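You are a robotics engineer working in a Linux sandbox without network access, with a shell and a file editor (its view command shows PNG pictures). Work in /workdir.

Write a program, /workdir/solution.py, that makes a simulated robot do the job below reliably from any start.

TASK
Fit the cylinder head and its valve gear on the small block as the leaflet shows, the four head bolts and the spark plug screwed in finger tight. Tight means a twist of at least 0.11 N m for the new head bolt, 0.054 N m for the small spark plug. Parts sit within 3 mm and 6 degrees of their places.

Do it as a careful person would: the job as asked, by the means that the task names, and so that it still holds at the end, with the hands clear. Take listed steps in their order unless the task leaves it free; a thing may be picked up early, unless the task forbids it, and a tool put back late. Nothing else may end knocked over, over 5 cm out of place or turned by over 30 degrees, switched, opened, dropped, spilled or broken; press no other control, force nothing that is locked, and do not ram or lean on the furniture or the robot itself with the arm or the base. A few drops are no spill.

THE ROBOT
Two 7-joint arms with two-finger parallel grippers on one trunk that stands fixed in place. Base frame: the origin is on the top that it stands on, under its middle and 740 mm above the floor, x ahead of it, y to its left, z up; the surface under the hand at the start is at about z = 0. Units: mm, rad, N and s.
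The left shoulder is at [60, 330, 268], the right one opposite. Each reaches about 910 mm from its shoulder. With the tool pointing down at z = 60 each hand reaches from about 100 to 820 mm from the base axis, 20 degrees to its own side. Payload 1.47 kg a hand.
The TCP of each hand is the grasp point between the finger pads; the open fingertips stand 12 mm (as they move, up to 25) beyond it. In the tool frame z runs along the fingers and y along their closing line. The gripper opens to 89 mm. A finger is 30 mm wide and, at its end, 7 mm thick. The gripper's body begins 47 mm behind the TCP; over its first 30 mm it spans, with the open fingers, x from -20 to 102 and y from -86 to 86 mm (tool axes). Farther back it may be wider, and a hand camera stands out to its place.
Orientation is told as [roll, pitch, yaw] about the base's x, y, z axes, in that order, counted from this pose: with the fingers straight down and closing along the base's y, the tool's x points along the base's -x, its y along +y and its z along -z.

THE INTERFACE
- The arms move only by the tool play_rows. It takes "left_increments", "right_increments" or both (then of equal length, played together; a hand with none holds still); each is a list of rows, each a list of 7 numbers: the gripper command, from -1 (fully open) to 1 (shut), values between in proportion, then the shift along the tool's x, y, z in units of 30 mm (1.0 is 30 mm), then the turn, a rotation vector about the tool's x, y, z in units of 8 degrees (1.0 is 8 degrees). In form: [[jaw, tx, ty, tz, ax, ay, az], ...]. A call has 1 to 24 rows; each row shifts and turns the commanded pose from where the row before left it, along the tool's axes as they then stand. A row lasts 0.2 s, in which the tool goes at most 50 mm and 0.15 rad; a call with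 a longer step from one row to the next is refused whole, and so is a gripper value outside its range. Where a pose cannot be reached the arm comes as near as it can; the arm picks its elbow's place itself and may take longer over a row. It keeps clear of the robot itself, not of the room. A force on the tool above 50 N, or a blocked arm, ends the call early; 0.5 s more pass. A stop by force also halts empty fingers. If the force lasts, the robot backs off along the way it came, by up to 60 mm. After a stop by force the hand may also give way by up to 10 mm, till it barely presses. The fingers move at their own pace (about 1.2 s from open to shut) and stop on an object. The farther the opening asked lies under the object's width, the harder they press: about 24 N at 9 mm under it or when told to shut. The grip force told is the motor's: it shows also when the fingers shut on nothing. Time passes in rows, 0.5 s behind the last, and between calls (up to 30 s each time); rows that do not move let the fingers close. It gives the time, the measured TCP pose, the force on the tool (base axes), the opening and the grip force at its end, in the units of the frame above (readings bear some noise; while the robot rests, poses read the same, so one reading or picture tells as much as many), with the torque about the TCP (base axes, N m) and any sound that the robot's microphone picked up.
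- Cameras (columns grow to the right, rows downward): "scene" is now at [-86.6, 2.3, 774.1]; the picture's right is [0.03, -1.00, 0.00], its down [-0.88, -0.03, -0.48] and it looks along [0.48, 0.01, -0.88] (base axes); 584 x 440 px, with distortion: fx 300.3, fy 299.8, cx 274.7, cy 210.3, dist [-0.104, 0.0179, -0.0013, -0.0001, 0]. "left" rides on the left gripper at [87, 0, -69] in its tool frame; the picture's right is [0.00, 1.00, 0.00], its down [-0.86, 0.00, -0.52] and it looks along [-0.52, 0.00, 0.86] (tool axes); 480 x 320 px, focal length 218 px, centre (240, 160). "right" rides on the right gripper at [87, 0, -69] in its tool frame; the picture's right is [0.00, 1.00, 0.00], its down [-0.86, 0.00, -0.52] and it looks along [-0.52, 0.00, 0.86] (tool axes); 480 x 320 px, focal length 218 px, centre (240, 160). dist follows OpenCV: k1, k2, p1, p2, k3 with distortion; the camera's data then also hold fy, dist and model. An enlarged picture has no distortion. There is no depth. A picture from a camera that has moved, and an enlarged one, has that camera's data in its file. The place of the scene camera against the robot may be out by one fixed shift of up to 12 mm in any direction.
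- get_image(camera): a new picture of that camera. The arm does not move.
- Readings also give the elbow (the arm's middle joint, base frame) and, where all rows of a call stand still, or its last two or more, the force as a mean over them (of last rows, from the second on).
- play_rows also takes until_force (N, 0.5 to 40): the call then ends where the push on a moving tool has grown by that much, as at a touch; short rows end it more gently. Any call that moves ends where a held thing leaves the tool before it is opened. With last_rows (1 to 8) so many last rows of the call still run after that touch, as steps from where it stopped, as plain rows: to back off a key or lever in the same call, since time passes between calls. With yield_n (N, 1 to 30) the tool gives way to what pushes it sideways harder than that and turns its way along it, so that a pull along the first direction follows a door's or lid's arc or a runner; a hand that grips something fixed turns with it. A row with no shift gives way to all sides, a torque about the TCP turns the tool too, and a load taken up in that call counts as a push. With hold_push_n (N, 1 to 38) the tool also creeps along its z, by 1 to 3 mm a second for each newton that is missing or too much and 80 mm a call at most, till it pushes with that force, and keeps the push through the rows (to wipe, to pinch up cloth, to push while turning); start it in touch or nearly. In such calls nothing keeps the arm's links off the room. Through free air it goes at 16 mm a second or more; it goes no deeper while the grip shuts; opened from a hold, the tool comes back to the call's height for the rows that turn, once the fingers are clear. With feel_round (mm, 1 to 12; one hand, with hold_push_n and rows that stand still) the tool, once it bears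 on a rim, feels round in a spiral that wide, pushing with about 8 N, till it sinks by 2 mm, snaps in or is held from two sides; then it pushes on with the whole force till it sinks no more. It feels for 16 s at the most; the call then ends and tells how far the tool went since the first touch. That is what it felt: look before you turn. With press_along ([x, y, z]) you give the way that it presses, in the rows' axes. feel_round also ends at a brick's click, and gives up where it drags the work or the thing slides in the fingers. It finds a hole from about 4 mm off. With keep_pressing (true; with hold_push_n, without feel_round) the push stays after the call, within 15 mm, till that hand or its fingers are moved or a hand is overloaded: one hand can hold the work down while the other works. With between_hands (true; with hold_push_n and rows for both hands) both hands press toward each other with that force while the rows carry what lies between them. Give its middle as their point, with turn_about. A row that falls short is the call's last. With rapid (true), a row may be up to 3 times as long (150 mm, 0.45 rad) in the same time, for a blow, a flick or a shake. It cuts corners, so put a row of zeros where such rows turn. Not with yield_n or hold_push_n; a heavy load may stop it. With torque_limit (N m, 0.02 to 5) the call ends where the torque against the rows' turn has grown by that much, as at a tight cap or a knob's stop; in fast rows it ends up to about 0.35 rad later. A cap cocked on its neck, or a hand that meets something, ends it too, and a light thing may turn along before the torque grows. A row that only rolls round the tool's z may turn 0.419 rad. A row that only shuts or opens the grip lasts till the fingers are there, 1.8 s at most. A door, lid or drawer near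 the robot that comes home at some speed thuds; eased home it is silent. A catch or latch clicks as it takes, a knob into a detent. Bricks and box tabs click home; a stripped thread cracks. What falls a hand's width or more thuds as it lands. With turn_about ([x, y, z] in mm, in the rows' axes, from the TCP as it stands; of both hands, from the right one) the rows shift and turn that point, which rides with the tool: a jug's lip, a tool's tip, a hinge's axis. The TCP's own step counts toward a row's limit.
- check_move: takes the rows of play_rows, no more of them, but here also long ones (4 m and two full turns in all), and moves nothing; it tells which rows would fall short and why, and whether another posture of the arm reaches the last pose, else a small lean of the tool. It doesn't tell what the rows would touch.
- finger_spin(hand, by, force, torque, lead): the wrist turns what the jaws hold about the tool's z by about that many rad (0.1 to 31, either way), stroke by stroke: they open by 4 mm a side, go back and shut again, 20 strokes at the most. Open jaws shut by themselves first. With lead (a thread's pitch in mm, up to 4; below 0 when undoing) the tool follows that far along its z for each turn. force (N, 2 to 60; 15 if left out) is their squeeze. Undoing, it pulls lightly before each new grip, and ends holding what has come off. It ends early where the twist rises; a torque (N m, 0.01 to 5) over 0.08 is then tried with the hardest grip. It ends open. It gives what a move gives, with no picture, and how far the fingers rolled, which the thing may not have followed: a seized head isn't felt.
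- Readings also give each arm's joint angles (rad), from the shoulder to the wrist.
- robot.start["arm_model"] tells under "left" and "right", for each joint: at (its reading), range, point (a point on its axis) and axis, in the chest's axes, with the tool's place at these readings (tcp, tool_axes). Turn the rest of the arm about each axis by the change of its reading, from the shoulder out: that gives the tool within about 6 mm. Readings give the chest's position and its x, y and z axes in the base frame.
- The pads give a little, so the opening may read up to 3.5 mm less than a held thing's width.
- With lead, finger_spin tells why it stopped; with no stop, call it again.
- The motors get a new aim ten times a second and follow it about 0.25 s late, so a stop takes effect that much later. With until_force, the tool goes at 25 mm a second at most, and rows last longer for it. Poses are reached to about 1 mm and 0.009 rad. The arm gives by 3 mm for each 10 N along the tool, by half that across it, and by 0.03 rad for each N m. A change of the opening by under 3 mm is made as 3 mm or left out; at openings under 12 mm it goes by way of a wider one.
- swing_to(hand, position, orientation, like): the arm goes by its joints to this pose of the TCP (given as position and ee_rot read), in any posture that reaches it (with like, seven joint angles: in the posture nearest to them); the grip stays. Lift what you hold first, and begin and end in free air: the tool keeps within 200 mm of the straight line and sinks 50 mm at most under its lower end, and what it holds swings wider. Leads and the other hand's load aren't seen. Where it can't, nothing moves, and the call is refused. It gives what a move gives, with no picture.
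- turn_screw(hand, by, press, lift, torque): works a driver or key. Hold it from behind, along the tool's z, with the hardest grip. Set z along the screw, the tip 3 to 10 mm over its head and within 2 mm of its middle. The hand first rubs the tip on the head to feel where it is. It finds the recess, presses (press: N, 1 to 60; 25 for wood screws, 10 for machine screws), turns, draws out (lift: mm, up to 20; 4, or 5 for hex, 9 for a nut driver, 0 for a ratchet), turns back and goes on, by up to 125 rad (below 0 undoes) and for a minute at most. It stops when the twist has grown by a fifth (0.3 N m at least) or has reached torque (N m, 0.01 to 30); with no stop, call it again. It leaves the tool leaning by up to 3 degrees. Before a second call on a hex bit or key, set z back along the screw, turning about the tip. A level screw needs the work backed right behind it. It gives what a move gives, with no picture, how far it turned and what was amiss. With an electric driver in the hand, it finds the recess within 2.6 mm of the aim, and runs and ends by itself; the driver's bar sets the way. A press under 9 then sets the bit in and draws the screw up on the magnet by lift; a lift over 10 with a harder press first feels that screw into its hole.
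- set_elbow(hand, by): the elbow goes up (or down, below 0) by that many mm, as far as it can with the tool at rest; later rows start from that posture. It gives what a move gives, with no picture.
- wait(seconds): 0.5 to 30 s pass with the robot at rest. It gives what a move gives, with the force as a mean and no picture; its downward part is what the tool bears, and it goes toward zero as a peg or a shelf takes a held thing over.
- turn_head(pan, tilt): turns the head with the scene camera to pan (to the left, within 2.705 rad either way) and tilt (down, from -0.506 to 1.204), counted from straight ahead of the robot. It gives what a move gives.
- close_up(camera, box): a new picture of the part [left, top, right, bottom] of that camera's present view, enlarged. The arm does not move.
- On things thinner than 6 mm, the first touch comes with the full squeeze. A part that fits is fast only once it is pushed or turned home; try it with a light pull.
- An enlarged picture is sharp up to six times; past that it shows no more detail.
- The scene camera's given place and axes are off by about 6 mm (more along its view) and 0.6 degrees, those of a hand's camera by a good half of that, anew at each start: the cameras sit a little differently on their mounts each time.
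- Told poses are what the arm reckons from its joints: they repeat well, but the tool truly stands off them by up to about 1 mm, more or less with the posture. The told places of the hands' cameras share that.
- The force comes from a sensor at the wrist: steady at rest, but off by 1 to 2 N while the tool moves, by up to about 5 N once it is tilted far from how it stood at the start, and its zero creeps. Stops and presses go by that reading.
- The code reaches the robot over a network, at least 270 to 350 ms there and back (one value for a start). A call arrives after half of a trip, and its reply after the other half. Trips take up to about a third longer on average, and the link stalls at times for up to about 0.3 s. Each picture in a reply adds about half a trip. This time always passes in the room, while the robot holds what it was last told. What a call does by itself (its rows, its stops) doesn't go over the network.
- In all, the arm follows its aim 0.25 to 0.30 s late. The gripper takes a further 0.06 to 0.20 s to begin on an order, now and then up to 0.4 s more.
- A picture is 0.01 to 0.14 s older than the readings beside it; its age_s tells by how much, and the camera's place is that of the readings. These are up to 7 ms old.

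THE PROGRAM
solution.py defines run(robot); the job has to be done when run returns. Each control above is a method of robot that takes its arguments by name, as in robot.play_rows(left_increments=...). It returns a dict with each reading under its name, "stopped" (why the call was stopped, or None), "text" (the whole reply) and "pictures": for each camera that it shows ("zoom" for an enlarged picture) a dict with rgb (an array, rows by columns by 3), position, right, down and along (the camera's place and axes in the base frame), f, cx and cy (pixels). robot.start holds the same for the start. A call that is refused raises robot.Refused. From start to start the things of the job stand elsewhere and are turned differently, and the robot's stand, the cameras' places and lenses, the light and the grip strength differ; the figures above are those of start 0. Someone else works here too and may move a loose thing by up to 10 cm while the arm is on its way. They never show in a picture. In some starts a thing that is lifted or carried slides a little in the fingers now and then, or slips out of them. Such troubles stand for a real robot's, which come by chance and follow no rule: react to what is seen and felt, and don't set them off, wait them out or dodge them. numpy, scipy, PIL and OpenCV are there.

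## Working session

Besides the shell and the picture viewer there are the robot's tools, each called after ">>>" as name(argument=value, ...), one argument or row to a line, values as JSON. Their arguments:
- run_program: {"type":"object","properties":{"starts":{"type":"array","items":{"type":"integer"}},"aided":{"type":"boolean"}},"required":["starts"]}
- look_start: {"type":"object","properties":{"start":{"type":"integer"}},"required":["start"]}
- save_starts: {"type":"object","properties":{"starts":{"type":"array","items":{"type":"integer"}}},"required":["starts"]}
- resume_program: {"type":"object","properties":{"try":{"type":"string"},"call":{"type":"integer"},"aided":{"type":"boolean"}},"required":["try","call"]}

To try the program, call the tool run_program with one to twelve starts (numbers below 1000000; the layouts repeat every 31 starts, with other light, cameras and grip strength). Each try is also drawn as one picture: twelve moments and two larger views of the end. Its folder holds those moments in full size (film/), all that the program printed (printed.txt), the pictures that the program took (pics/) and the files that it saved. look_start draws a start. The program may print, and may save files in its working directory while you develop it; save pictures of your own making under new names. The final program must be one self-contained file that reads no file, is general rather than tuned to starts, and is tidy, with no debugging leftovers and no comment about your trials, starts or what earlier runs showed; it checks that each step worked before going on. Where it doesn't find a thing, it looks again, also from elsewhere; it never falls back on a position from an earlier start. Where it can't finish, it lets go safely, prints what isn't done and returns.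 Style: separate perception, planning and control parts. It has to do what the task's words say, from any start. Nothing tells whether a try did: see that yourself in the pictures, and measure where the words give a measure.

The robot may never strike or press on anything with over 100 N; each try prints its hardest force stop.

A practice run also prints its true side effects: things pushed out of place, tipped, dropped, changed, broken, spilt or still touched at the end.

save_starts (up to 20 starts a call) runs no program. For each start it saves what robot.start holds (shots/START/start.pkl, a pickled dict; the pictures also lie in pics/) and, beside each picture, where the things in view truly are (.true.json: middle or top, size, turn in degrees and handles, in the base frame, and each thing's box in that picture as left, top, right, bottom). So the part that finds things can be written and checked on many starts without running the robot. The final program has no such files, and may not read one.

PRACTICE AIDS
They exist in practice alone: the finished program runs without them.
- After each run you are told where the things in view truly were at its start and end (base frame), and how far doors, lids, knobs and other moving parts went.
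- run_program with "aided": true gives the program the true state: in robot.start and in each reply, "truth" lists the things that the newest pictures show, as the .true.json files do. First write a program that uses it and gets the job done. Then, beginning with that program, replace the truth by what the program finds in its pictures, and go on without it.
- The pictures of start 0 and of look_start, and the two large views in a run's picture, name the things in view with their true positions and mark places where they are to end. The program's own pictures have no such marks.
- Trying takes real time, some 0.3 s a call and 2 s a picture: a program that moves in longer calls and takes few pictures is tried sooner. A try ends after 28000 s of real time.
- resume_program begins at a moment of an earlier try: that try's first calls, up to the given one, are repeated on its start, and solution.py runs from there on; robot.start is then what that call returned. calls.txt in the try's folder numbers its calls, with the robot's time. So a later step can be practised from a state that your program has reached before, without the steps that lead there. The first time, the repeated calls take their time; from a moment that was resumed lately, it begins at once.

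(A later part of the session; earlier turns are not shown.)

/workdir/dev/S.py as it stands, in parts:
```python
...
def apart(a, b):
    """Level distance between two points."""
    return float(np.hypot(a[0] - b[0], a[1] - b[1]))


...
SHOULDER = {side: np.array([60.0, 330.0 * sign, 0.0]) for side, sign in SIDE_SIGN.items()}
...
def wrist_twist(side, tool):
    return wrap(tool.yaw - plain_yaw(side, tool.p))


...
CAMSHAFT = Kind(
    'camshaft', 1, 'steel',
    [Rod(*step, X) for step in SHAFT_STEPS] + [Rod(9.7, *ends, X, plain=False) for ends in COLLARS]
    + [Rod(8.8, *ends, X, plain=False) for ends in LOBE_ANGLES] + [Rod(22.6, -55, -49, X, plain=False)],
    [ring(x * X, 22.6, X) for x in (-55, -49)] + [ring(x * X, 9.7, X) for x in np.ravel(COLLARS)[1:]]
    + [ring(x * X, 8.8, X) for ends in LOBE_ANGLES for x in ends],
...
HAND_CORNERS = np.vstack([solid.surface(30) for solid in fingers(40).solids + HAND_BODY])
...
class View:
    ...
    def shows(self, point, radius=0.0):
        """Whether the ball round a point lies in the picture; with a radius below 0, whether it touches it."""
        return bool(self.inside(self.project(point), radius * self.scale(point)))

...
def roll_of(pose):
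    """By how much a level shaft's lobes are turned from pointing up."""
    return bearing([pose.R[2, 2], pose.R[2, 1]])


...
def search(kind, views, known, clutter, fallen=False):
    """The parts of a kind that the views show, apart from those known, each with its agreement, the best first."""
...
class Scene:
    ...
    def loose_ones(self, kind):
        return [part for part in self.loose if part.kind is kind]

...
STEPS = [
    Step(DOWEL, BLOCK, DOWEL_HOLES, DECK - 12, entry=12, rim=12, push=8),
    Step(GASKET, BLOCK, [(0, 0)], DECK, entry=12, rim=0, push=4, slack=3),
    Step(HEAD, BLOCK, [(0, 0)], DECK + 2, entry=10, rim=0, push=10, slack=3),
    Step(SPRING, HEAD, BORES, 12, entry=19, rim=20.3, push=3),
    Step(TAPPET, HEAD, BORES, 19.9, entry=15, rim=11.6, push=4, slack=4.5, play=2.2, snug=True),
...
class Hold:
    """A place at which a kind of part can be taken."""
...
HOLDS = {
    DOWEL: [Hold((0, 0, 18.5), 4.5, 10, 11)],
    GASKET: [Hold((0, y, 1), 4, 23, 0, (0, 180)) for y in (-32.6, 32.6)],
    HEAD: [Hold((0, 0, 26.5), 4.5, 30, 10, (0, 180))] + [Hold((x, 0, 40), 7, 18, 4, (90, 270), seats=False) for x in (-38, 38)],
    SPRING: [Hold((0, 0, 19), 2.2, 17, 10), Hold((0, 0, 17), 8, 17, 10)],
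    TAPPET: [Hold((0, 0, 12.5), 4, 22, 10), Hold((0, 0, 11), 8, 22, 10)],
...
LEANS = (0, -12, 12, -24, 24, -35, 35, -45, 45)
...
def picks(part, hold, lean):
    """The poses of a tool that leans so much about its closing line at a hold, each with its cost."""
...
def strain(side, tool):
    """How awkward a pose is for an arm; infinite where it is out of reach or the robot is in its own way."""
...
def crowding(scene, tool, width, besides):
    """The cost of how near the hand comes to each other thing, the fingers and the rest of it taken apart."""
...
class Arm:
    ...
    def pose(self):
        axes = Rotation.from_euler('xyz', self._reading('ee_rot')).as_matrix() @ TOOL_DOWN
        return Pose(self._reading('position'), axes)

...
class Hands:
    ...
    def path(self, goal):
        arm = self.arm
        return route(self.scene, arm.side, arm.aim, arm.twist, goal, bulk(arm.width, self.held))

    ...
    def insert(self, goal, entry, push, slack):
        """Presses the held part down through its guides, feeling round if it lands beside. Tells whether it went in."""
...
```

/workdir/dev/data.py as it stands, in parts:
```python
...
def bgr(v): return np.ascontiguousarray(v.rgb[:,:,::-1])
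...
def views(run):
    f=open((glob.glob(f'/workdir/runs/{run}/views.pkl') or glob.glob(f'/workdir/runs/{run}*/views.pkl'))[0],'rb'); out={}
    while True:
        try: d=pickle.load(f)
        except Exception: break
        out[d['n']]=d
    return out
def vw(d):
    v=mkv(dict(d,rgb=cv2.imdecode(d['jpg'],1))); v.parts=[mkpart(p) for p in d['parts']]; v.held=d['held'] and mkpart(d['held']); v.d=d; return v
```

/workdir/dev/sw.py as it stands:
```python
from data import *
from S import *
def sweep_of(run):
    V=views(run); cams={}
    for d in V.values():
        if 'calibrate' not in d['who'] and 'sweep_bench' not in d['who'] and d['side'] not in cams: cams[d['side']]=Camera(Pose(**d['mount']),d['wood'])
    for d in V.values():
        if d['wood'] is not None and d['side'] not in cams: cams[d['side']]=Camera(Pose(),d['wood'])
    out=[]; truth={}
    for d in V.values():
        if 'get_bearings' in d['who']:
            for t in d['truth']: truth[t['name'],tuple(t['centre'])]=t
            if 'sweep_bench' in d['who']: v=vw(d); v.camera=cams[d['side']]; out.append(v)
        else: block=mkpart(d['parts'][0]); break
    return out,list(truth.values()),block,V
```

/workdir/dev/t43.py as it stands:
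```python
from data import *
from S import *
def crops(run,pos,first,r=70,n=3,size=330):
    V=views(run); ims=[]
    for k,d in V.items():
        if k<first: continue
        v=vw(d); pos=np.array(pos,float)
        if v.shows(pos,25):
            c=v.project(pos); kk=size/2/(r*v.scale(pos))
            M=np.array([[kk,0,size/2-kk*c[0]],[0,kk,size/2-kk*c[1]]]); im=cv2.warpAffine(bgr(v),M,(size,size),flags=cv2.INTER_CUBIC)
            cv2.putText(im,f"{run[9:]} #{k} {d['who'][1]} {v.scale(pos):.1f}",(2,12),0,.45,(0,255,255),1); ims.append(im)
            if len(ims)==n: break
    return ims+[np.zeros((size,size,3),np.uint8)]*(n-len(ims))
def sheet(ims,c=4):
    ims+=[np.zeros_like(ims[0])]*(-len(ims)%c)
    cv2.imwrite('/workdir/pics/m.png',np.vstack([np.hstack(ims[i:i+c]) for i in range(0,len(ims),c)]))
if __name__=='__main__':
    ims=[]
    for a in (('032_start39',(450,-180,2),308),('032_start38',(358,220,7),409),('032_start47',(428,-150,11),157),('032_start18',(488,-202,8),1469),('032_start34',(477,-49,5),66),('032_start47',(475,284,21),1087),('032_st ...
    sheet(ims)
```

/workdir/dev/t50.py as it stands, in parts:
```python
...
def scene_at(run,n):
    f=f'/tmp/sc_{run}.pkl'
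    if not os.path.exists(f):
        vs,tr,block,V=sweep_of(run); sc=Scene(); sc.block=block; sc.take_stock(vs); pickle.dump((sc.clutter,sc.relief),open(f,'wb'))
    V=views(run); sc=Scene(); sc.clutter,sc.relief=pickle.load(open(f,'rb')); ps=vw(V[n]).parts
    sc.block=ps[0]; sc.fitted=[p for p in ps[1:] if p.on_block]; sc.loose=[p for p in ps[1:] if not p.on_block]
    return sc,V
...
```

```bash
cd /workdir/runs; awk '/examined.*camshaft/{f=1} f' 033_start28/log.txt | cut -c1-210 | sed -n 25,34p; tail -22 033_start22/log.txt | cut -c1-200; cd ../dev; cat > /tmp/t.py <<'E'
import sys; sys.path.insert(0,'/workdir/dev')
from t43 import *
ims=crops('033_start41',(68,-255,17),193,r=120,n=4)+crops('033_start28',(335,-8,134),181,r=90,n=4)+crops('033_start22',(147,210,21),141,r=110,n=4)+crops('033_start23',(220,104,8),259,r=60,n=4)
sheet(ims)
E
python3 /tmp/t.py
```

```text
 499   806  885    play_rows l [] at[335.  37. 217.] STOP=stopped in row 4 (left hand): the held thing left the tool; the commanded pose is now the measured one | 
 499   806  885 SETBACK the camshaft slipped out of the fingers
 521   842  914 SEEK camshaft [335. -15. 181.] False []
 527   849  921   NOT SEEN #192 camshaft
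 663   967 1028 SURVEY missing [('camshaft', 1)]
 746  1075 1099 SURVEY missing [('camshaft', 1)]
 891  1224 1201 SURVEY missing [('camshaft', 1)]
 974  1327 1266 SURVEY missing [('camshaft', 1)]
 983  1358 1275 DEFEAT no camshaft is in sight
 986  1367 1278 END ['fit a camshaft', 'fit a cap', 'fit a cap', 'fit a washer', 'fit a washer', 'fit a washer', 'fit a washer', 'fit a bolt', 'fit a bolt', 'fit a bolt', 'fit a bolt', 'fit a plug']
 696  1434 1444    play_rows r [] at[157. 162. 132.] STOP=None | right hand out of reach, approached as far as the arm can: row 1 (row 1: the arm would meet the other arm; short by 6.0 mm and 0.122 ra
 697  1435 1445    play_rows r [] at[157. 162. 132.] STOP=None | right hand out of reach, approached as far as the arm can: row 1 (row 1: the arm would meet the other arm; short by 25.0 mm and 0.0 rad
 698  1436 1445    play_rows r [] at[157. 162. 132.] STOP=None | right hand out of reach, approached as far as the arm can: row 1 (row 1: the arm would meet the other arm; short by 25.0 mm and 0.0 rad
 698  1436 1445 SETBACK the right arm did not get through
 699  1464 1479    play_rows r [] at[157. 162. 132.] STOP=None | right hand out of reach, approached as far as the arm can: row 1 (row 1: the arm would meet the other arm; short by 28.0 mm and 0.0 rad
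 700  1465 1479    play_rows r [] at[157. 162. 132.] STOP=None | right hand out of reach, approached as far as the arm can: row 1 (row 1: the arm would meet the other arm; short by 37.0 mm and 0.0 rad
 701  1466 1480    play_rows r [] at[157. 162. 132.] STOP=None | right hand out of reach, approached as far as the arm can: row 1 (row 1: the arm would meet the other arm; short by 38.0 mm and 0.0 rad
 702  1467 1480    play_rows r [] at[157. 162. 132.] STOP=None | right hand out of reach, approached as far as the arm can: row 1 (row 1: the arm would meet the other arm; short by 45.0 mm and 0.0 rad
 703  1468 1483    swing_to r ['position', 'orientation', 'like'] at[189. 112. 120.] STOP=stopped (right hand): the force on the tool passed its limit at 54 N (the readings are from after the stop); t
 705  1470 1493    check_move l [] at[200. 629. 400.] STOP=None | left hand would fall short: row 9, 10, 11, 12, 13, 14 (row 9: the arm would meet the other arm; short by 24.0 mm and 0.14 rad; another
 706  1470 1497    check_move l [] at[200. 629. 400.] STOP=None | left hand would fall short: row 9, 10, 11, 12, 13 (row 9: the arm would meet the other arm; short by 25.0 mm and 0.14 rad; another pos
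 707  1470 1501    check_move l [] at[200. 629. 400.] STOP=None | left hand would fall short: row 11, 12, 13, 14, 15, 16 (row 11: the arm would meet the other arm; short by 20.0 mm and 0.157 rad; anot
 708  1470 1504    check_move l [] at[200. 629. 400.] STOP=None | left hand would fall short: row 10, 11, 12, 13 (row 10: the arm would meet the other arm; short by 47.0 mm and 0.279 rad; another post
 709  1470 1508    check_move l [] at[200. 629. 400.] STOP=None | left hand would fall short: row 11, 12, 13, 14, 15, 16 (row 11: the arm would meet the other arm; short by 30.0 mm and 0.244 rad; anot
 710  1470 1512    check_move l [] at[200. 629. 400.] STOP=None | left hand would fall short: row 9, 10, 11, 12, 13 (row 9: the arm would meet the other arm; short by 52.0 mm and 0.262 rad; another po
 711  1470 1516    check_move l [] at[200. 629. 400.] STOP=None | left hand would fall short: row 15, 16, 17, 18, 19, 20, 21 (row 15: the arm would meet the other arm; short by 5.0 mm and 0.035 rad; a
 712  1470 1520    check_move l [] at[200. 629. 400.] STOP=None | left hand would fall short: row 16, 17, 18, 19, 20, 21, 22 (row 16: the arm would meet the other arm; short by 19.0 mm and 0.087 rad; 
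 713  1470 1524    check_move l [] at[200. 629. 400.] STOP=None | left hand would fall short: row 9, 10, 11, 12, 13, 14 (row 9: the arm would meet the other arm; short by 14.0 mm and 0.087 rad; anothe
 714  1470 1527    check_move l [] at[200. 629. 400.] STOP=None | left hand would fall short: row 16, 17, 18, 19, 20, 21, 24 (row 16: the arm would meet the other arm; short by 11.0 mm and 0.052 rad; 
 714  1470 1527 SETBACK no view of the camshaft
 714  1470 1527 DEFEAT the camshaft could not be fitted
 716  1476 1546 END ['fit a camshaft', 'fit a cap', 'fit a cap', 'fit a washer', 'fit a washer', 'fit a washer', 'fit a washer', 'fit a bolt', 'fit a bolt', 'fit a bolt', 'fit a bolt', 'fit a plug']
```

View /workdir/pics/m.png

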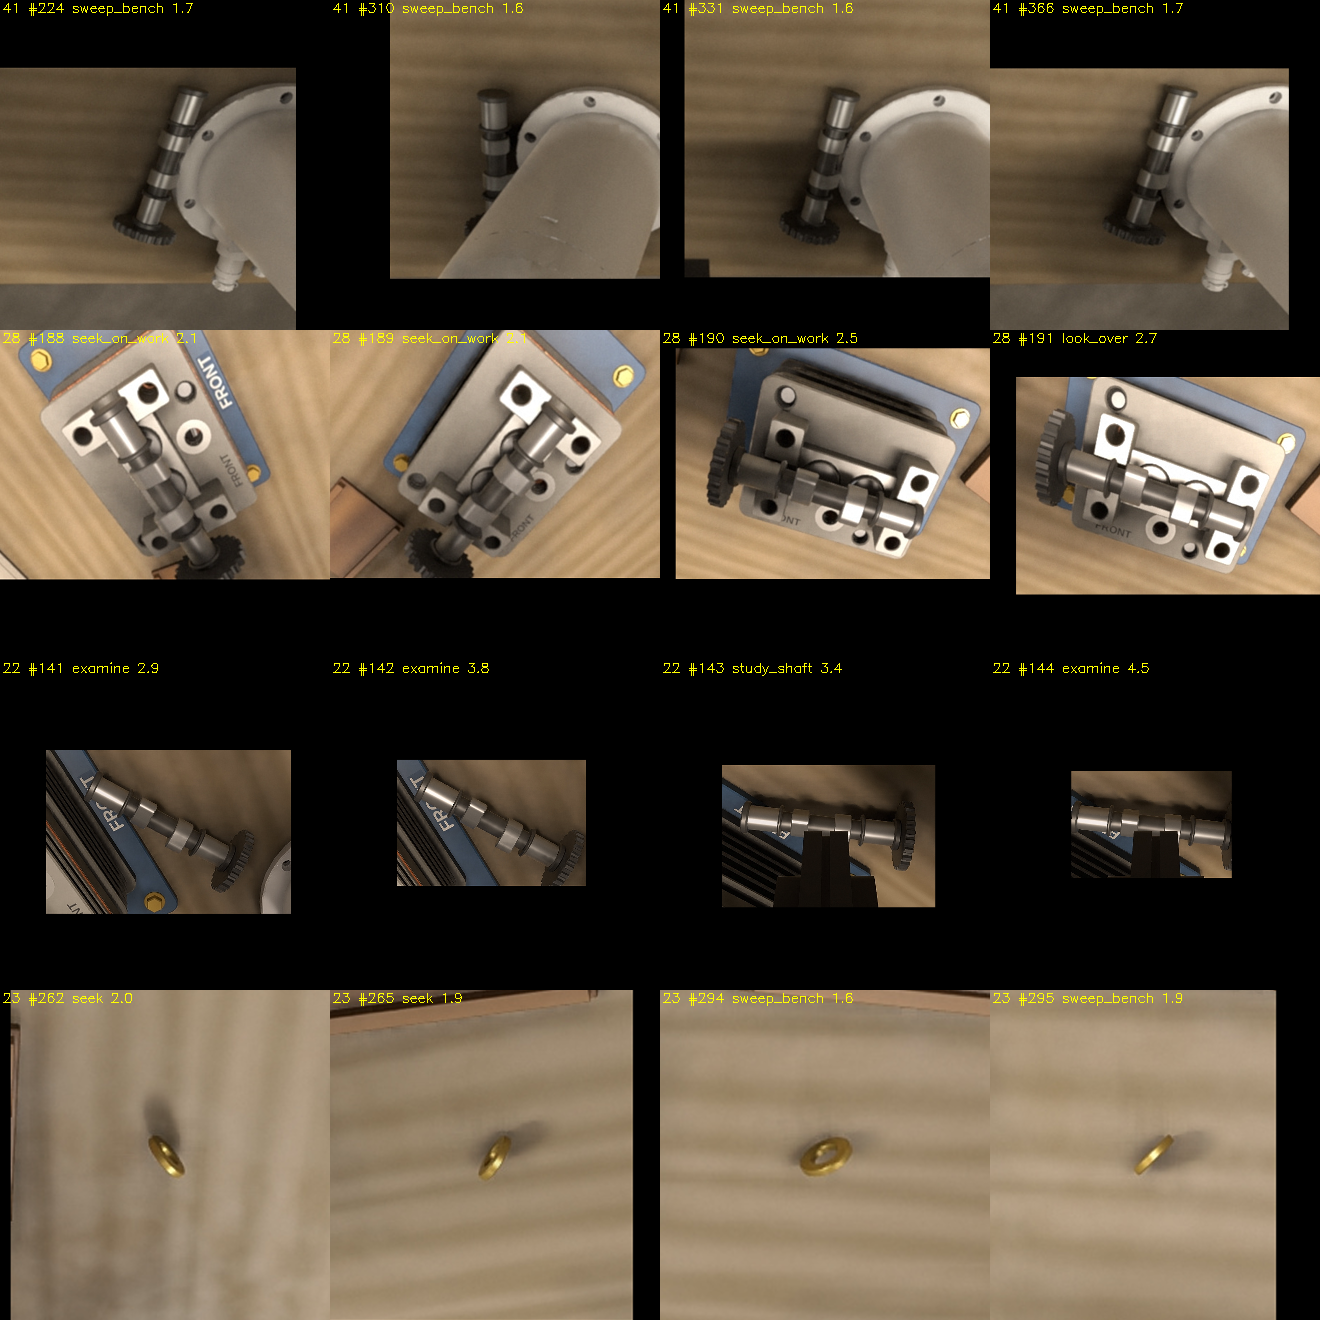

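```bash
cd /workdir/dev; cat > /tmp/t.py <<'E'
import sys; sys.path.insert(0,'/workdir/dev')
from t43 import *
ims=[]
for run,ns,pos in (('033_start23',(209,210,211,212),(423,-382,15)),('033_start23',(224,225,226,227),None),('033_start48',(211,220,221,232),(209,-297,15))):
    V=views(run)
    for n in ns:
        v=vw(V[n]); ims.append(cv2.resize(bgr(v)[:,80:400],(330,330))); cv2.putText(ims[-1],f"{run[9:]} #{n} {V[n]['who'][0]}",(2,12),0,.45,(0,255,255),1)
sheet(ims)
E
python3 /tmp/t.py; cd ../runs; grep -h "way washer\|gripped.*washer\|missed the washer\|placed.*washer" 03[03]*/log.txt 026*/log.txt | python3 -c "
import sys,re,collections
R=collections.defaultdict(list); k=None
for l in sys.stdin:
    if ' way ' in l: m=re.search(r'lean(-?\d+) hold(\d)',l); k=(abs(int(m[1])),m[2]); R[k].append([])
    elif 'missed' in l: R[k][-1].append('MISS')
    elif 'gripped' in l: m=re.search(r' ([\d.]+)\] w([\d.]+) F\[(.*?)\]',l); R[k][-1]+=[float(m[1]),float(m[2]),float(m[3].split()[2])]
    elif 'placed' in l: m=re.search(r'off\[(.*?)\]',l); o=[float(x) for x in m[1].split()]; R[k][-1].append(round((o[0]**2+o[1]**2)**.5,1))
for k,v in sorted(R.items()):
    print(k,len(v),'miss',sum('MISS' in x for x in v)); 
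    if len(v)<25: print('   ',v)
    else: print('   ',[x for x in v if 'MISS' in x or len(x)>3 and (x[1]<17.5 or x[2]>2 or x[3]>1.3)])
"; grep -h -B1 "slipped out" 02[246]*/log.txt 03[03]*/log.txt | grep "left the tool" | sed 's/.*play_rows//; s/(.*//' | tr '\n' ';'
```

```text
(0, '0') 63 miss 1
    [[15.8, 18.0, 1.4, 1.6], [1.5, 17.6, 3.4, 1.8], ['MISS'], [1.5, 18.1, 3.0, 0.6], [15.8, 18.0, 0.0, 1.5], [15.8, 18.0, 0.0, 2.1], [15.8, 18.0, -0.9, 2.2], [15.8, 18.0, -0.3, 1.8], [143.5, 18.0, 1.6, 1.7]]
(0, '1') 62 miss 0
    [[15.8, 17.9, 6.6, 0.3], [15.8, 17.9, 4.4, 1.2], [15.8, 17.9, 4.2, 1.3], [15.8, 18.1, 7.8, 2.5], [143.5, 18.1, 3.6, 0.8], [15.8, 18.0, 3.9, 1.5], [15.8, 16.4, 0.6, 1.0], [15.8, 17.2, 1.1, 0.8], [15.8, 17.2, 3.0, 0.5], [15.8, 16.8, 0.9, 1.6], [15.8, 18.1, 3.6, 0.3], [1.5, 16.8, 7.6, 0.6], [15.8, 17.6, 2.7, 1.0], [15.8, 17.2, 4.5, 1.3], [15.8, 18.0, 6.0, 1.0], [15.8, 17.2, 8.2, 0.1], [15.8, 18.0, 4.3, 0.4], [15.8, 18.0, 1.5, 1.5], [15.8, 17.2, 3.3, 2.1], [15.8, 17.9, 4.3, 1.7], [15.8, 17.9, 4.2, 1.1], [15.8, 16.8, 4.1, 1.3], [15.8, 16.8, 4.5, 2.7], [15.8, 18.0, 8.4, 1.1], [15.8, 18.0, 6.1, 0.7], [15.8, 18.0, 3.9, 1.4], [15.8, 18.1, 2.3, 1.0], [15.8, 18.1, 6.1, 0.8], [15.8, 17.3, 3.2, 0.7], [15.8, 17.3, 5.3, 1.5], [15.8, 16.8, 0.3, 0.8], [15.8, 16.8, 0.2, 0.9], [15.8, 16.8, 0.5, 0.5], [15.8, 16.7, 3.9, 1.0], [15.8, 16.7, 3.7, 1.2], [15.8, 18.0, 4.3, 1.3], [15.8, 16.7, 4.2, 2.0], [15.8, 16.8, 0.4, 1.5], [15.8, 16.8, -0.1, 1.8], [15.8, 18.0, 5.1, 0.5], [15.8, 18.0, 2.2, 0.6], [15.8, 16.9, 4.0, 0.4], [15.8, 16.9, 4.3, 1.5], [15.8, 18.0, 6.3, 1.0], [1.5, 16.9, 6.9, 1.6], [15.8, 17.0, 1.6, 0.4], [15.8, 17.0, 3.5, 0.5], [15.8, 18.1, 6.3, 1.0], [143.5, 18.0, 2.3, 0.5], [15.8, 17.1, 1.9, 0.9], [15.8, 17.1, 2.7, 1.5], [15.8, 17.1, 5.9, 0.8]]
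(12, '0') 2 miss 1
    [[], ['MISS']]
(12, '1') 3 miss 2
    [['MISS'], [143.5, 17.9, 0.6, 0.6], ['MISS', 1.3]]
(24, '0') 2 miss 1
    [['MISS'], [15.8, 16.9, 0.2, 0.2]]
(24, '1') 1 miss 0
    [[1.5, 16.1, 6.3]]
 r [] at[403. -34. 239.] STOP=stopped in row 12 ; r [] at[ 399. -112.  155.] STOP=stopped in row 10 ; l [] at[361. 487. 173.] STOP=stopped in row 3 ; l [] at[366. -33. 196.] STOP=stopped in row 1 ; l [] at[318. 276. 153.] STOP=stopped in row 4 ; r [] at[355.   5. 140.] STOP=stopped in row 11 ; r [] at[ 123. -176.  160.] STOP=stopped in row 11 ; r [] at[193.  38. 141.] STOP=stopped in row 16 ; r [] at[ 362. -196.  194.] STOP=stopped in row 11 ; l [] at[273.  38. 140.] STOP=stopped in row 4 ; l [] at[335.  37. 217.] STOP=stopped in row 4 ; l [] at[404. 310. 138.] STOP=stopped in row 4 ; l [] at[320.  33. 196.] STOP=stopped in row 24 ; l [] at[ 348. -136.  139.] STOP=stopped in row 4 ; r [] at[135. -81. 162.] STOP=stopped in row 6 ; r [] at[ 354. -164.  219.] STOP=stopped in row 5 ;
```

View /workdir/pics/m.png

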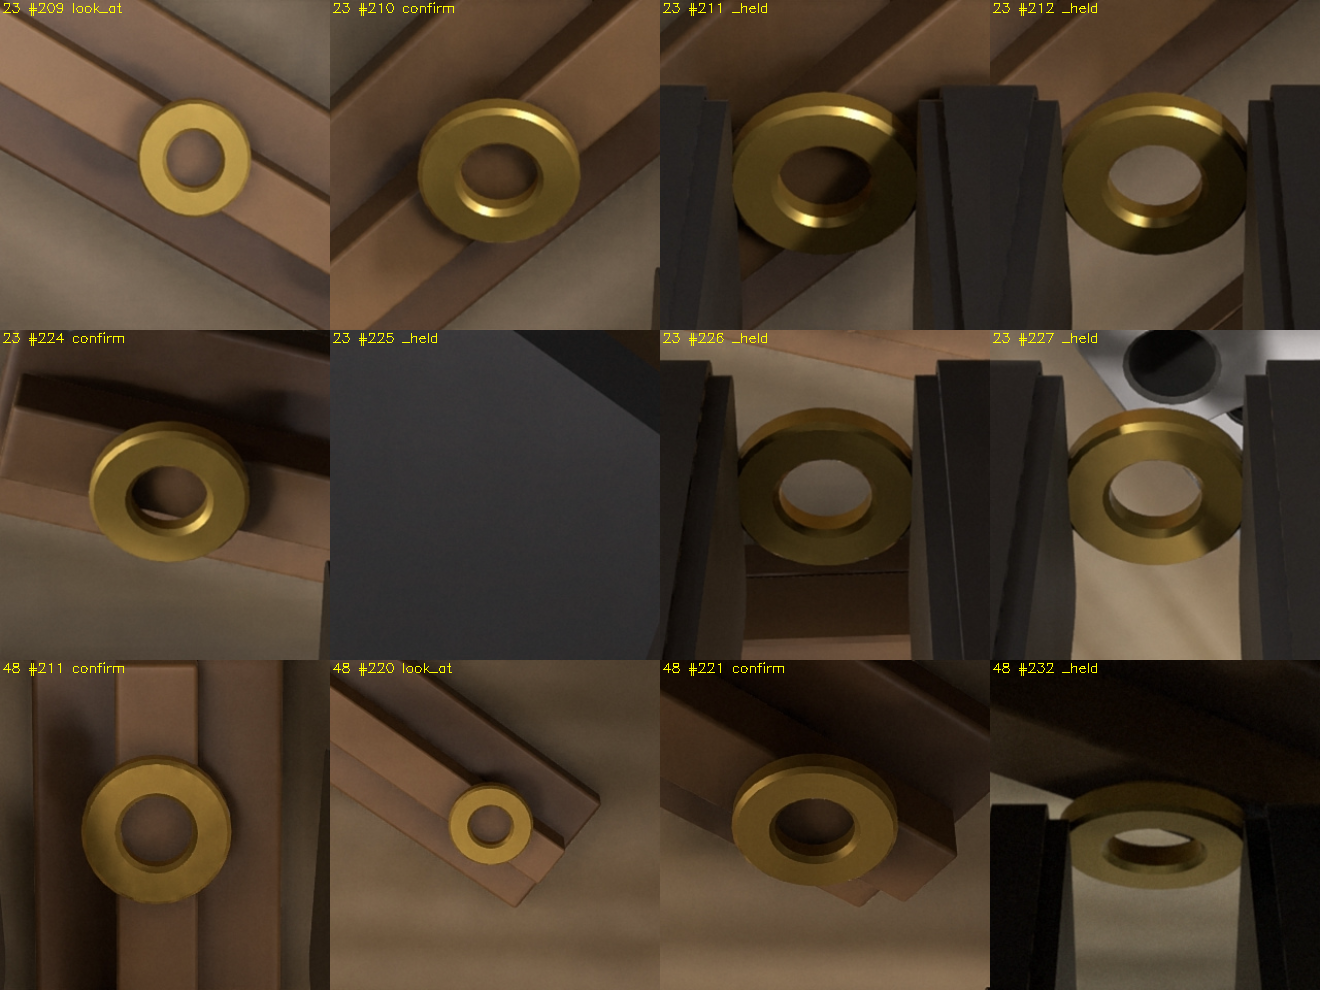

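```bash
cd /workdir/dev; grep -B6 -A3 "met something" ../runs/033_start30/log.txt | cut -c1-190; cat > /tmp/t.py <<'E'
import sys; sys.path.insert(0,'/workdir/dev')
from t50 import *
from t43 import sheet
step=STEPS[5]
for n in (149,169):
    sc,V=scene_at('033_start22',n); part=sc.loose_ones(CAMSHAFT)[-1]; print(part.pose.p,part.pose.R[:,0],roll_of(part.pose),sc.block.pose.p)
    for hold in HOLDS[CAMSHAFT]+[Hold((-31,0,0),7,19,2,(0,180),seats=False),Hold((3,0,0),7,19,2,(0,180),seats=False)]:
        rows=[]
        for lean in LEANS:
            for c,t in picks(part,hold,lean):
                for side in ('left','right'):
                    wrist=t(-200*Z)-200*Z; by_foot=np.hypot(*(t(HAND_CORNERS)-SHOULDER['left']).T[:2]).min()
                    rows.append((min(999,strain(side,t))+min(999,crowding(sc,t,hold.width+7,[])),side,lean,round(min(999,strain(side,t))),round(min(999,crowding(sc,t,hold.width+7,[]))),round(apart(wrist,SHOULDER['left'])),round(by_foot),round(wrist_twist(side,t))))
        rows.sort(); print(hold.point,[r[1:] for r in rows[:4]])
V=views('033_start22'); ims=[]
for n,d in V.items():
    if 'sweep_bench' in d['who']:
        v=vw(d)
        if v.shows(np.array([110,260,10.]),40): ims.append(cv2.resize(bgr(v),(600,400)))
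ims=ims[:2]+[cv2.resize(bgr(vw(V[n])),(600,400)) for n in (145,147,153,160)]
sheet(ims,2)
E
python3 /tmp/t.py
```

```text
 511   766  804   lowered left=-1.2 aside[-0.   0.1]
 529   788  832   placed #193 camshaft off[-0.6 -0.2 -1.6] roll-2.6 ok
 536   811  840   examined #194 cap [226.4 330.4   7. ]
 538   811  840 way cap left lean-12 hold0 tw60 open68 g[ 4.  0. 28.] crowd0 seat tilt12
 541   816  842   confirmed #195 [226.4 330.4   7. ]
 542   818  843    play_rows l ['until_force'] at[229. 335.  49.] STOP=None | left hand out of reach, approached as far as the arm can: row 3 (row 3: the arm would meet the robot's body; sho
 543   819  843 SETBACK the fingers met something
 548   828  847   examined #196 cap [226.3 330.6   7. ]
 550   828  848 way cap left lean24 hold0 tw-120 open68 g[ 1.  0. 29.] crowd0 seat tilt24
 553   833  850   confirmed #197 [226.3 330.6   7. ]
[147.32 210.3   21.06] [ 0.53 -0.85 -0.04] -0.3504403587200544 [235.16 180.22   0.  ]
(-52, 0, 0) [('left', 0, 999, 287, 106, 33, -96), ('left', 0, 999, 287, 106, 33, 84), ('right', 0, 999, 287, 106, 33, -52), ('right', 0, 999, 287, 106, 33, 128)]
(-52, 0, 0) [('left', 0, 999, 279, 106, 33, -96), ('left', 0, 999, 279, 106, 33, 84), ('right', 0, 999, 279, 106, 33, -52), ('right', 0, 999, 279, 106, 33, 128)]
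(41, 0, 0) [('left', -24, 0, 999, 283, 179, -3), ('left', -35, 0, 999, 316, 175, -3), ('left', -24, 0, 999, 282, 177, -3), ('left', -24, 0, 999, 280, 176, -3)]
(-31, 0, 0) [('left', -35, 0, 999, 244, 104, -4), ('left', -24, 3, 999, 210, 106, -4), ('left', -24, 3, 999, 209, 105, -5), ('left', -24, 4, 999, 209, 104, -5)]
(3, 0, 0) [('left', -35, 0, 999, 278, 138, -4), ('left', -24, 0, 999, 244, 140, -4), ('left', -24, 0, 999, 243, 139, -4), ('left', -24, 0, 999, 243, 138, -4)]
[131.83 201.83  16.68] [ 0.54 -0.83 -0.12] 46.8222276664298 [235.16 180.22   0.  ]
(-52, 0, 0) [('left', 45, 999, 22, 211, 59, 107), ('right', 45, 999, 22, 211, 59, -58), ('left', -45, 999, 22, 211, 59, -73), ('right', -45, 999, 22, 211, 59, 122)]
(-52, 0, 0) [('left', 45, 999, 10, 212, 61, 107), ('right', 45, 999, 10, 212, 61, -58), ('left', -45, 999, 10, 212, 61, -73), ('right', -45, 999, 10, 212, 61, 122)]
(41, 0, 0) [('left', -24, 0, 999, 282, 177, 3), ('left', -35, 0, 999, 314, 174, 3), ('left', -24, 0, 999, 280, 176, 3), ('left', -24, 0, 999, 279, 174, 3)]
(-31, 0, 0) [('left', -35, 0, 999, 243, 103, 4), ('left', -24, 3, 999, 209, 105, 4), ('left', -24, 4, 999, 208, 104, 4), ('left', -24, 4, 999, 208, 103, 4)]
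(3, 0, 0) [('left', -35, 0, 999, 277, 137, 3), ('left', -24, 0, 999, 243, 139, 3), ('left', -24, 0, 999, 242, 138, 3), ('left', -24, 0, 999, 241, 137, 3)]
```

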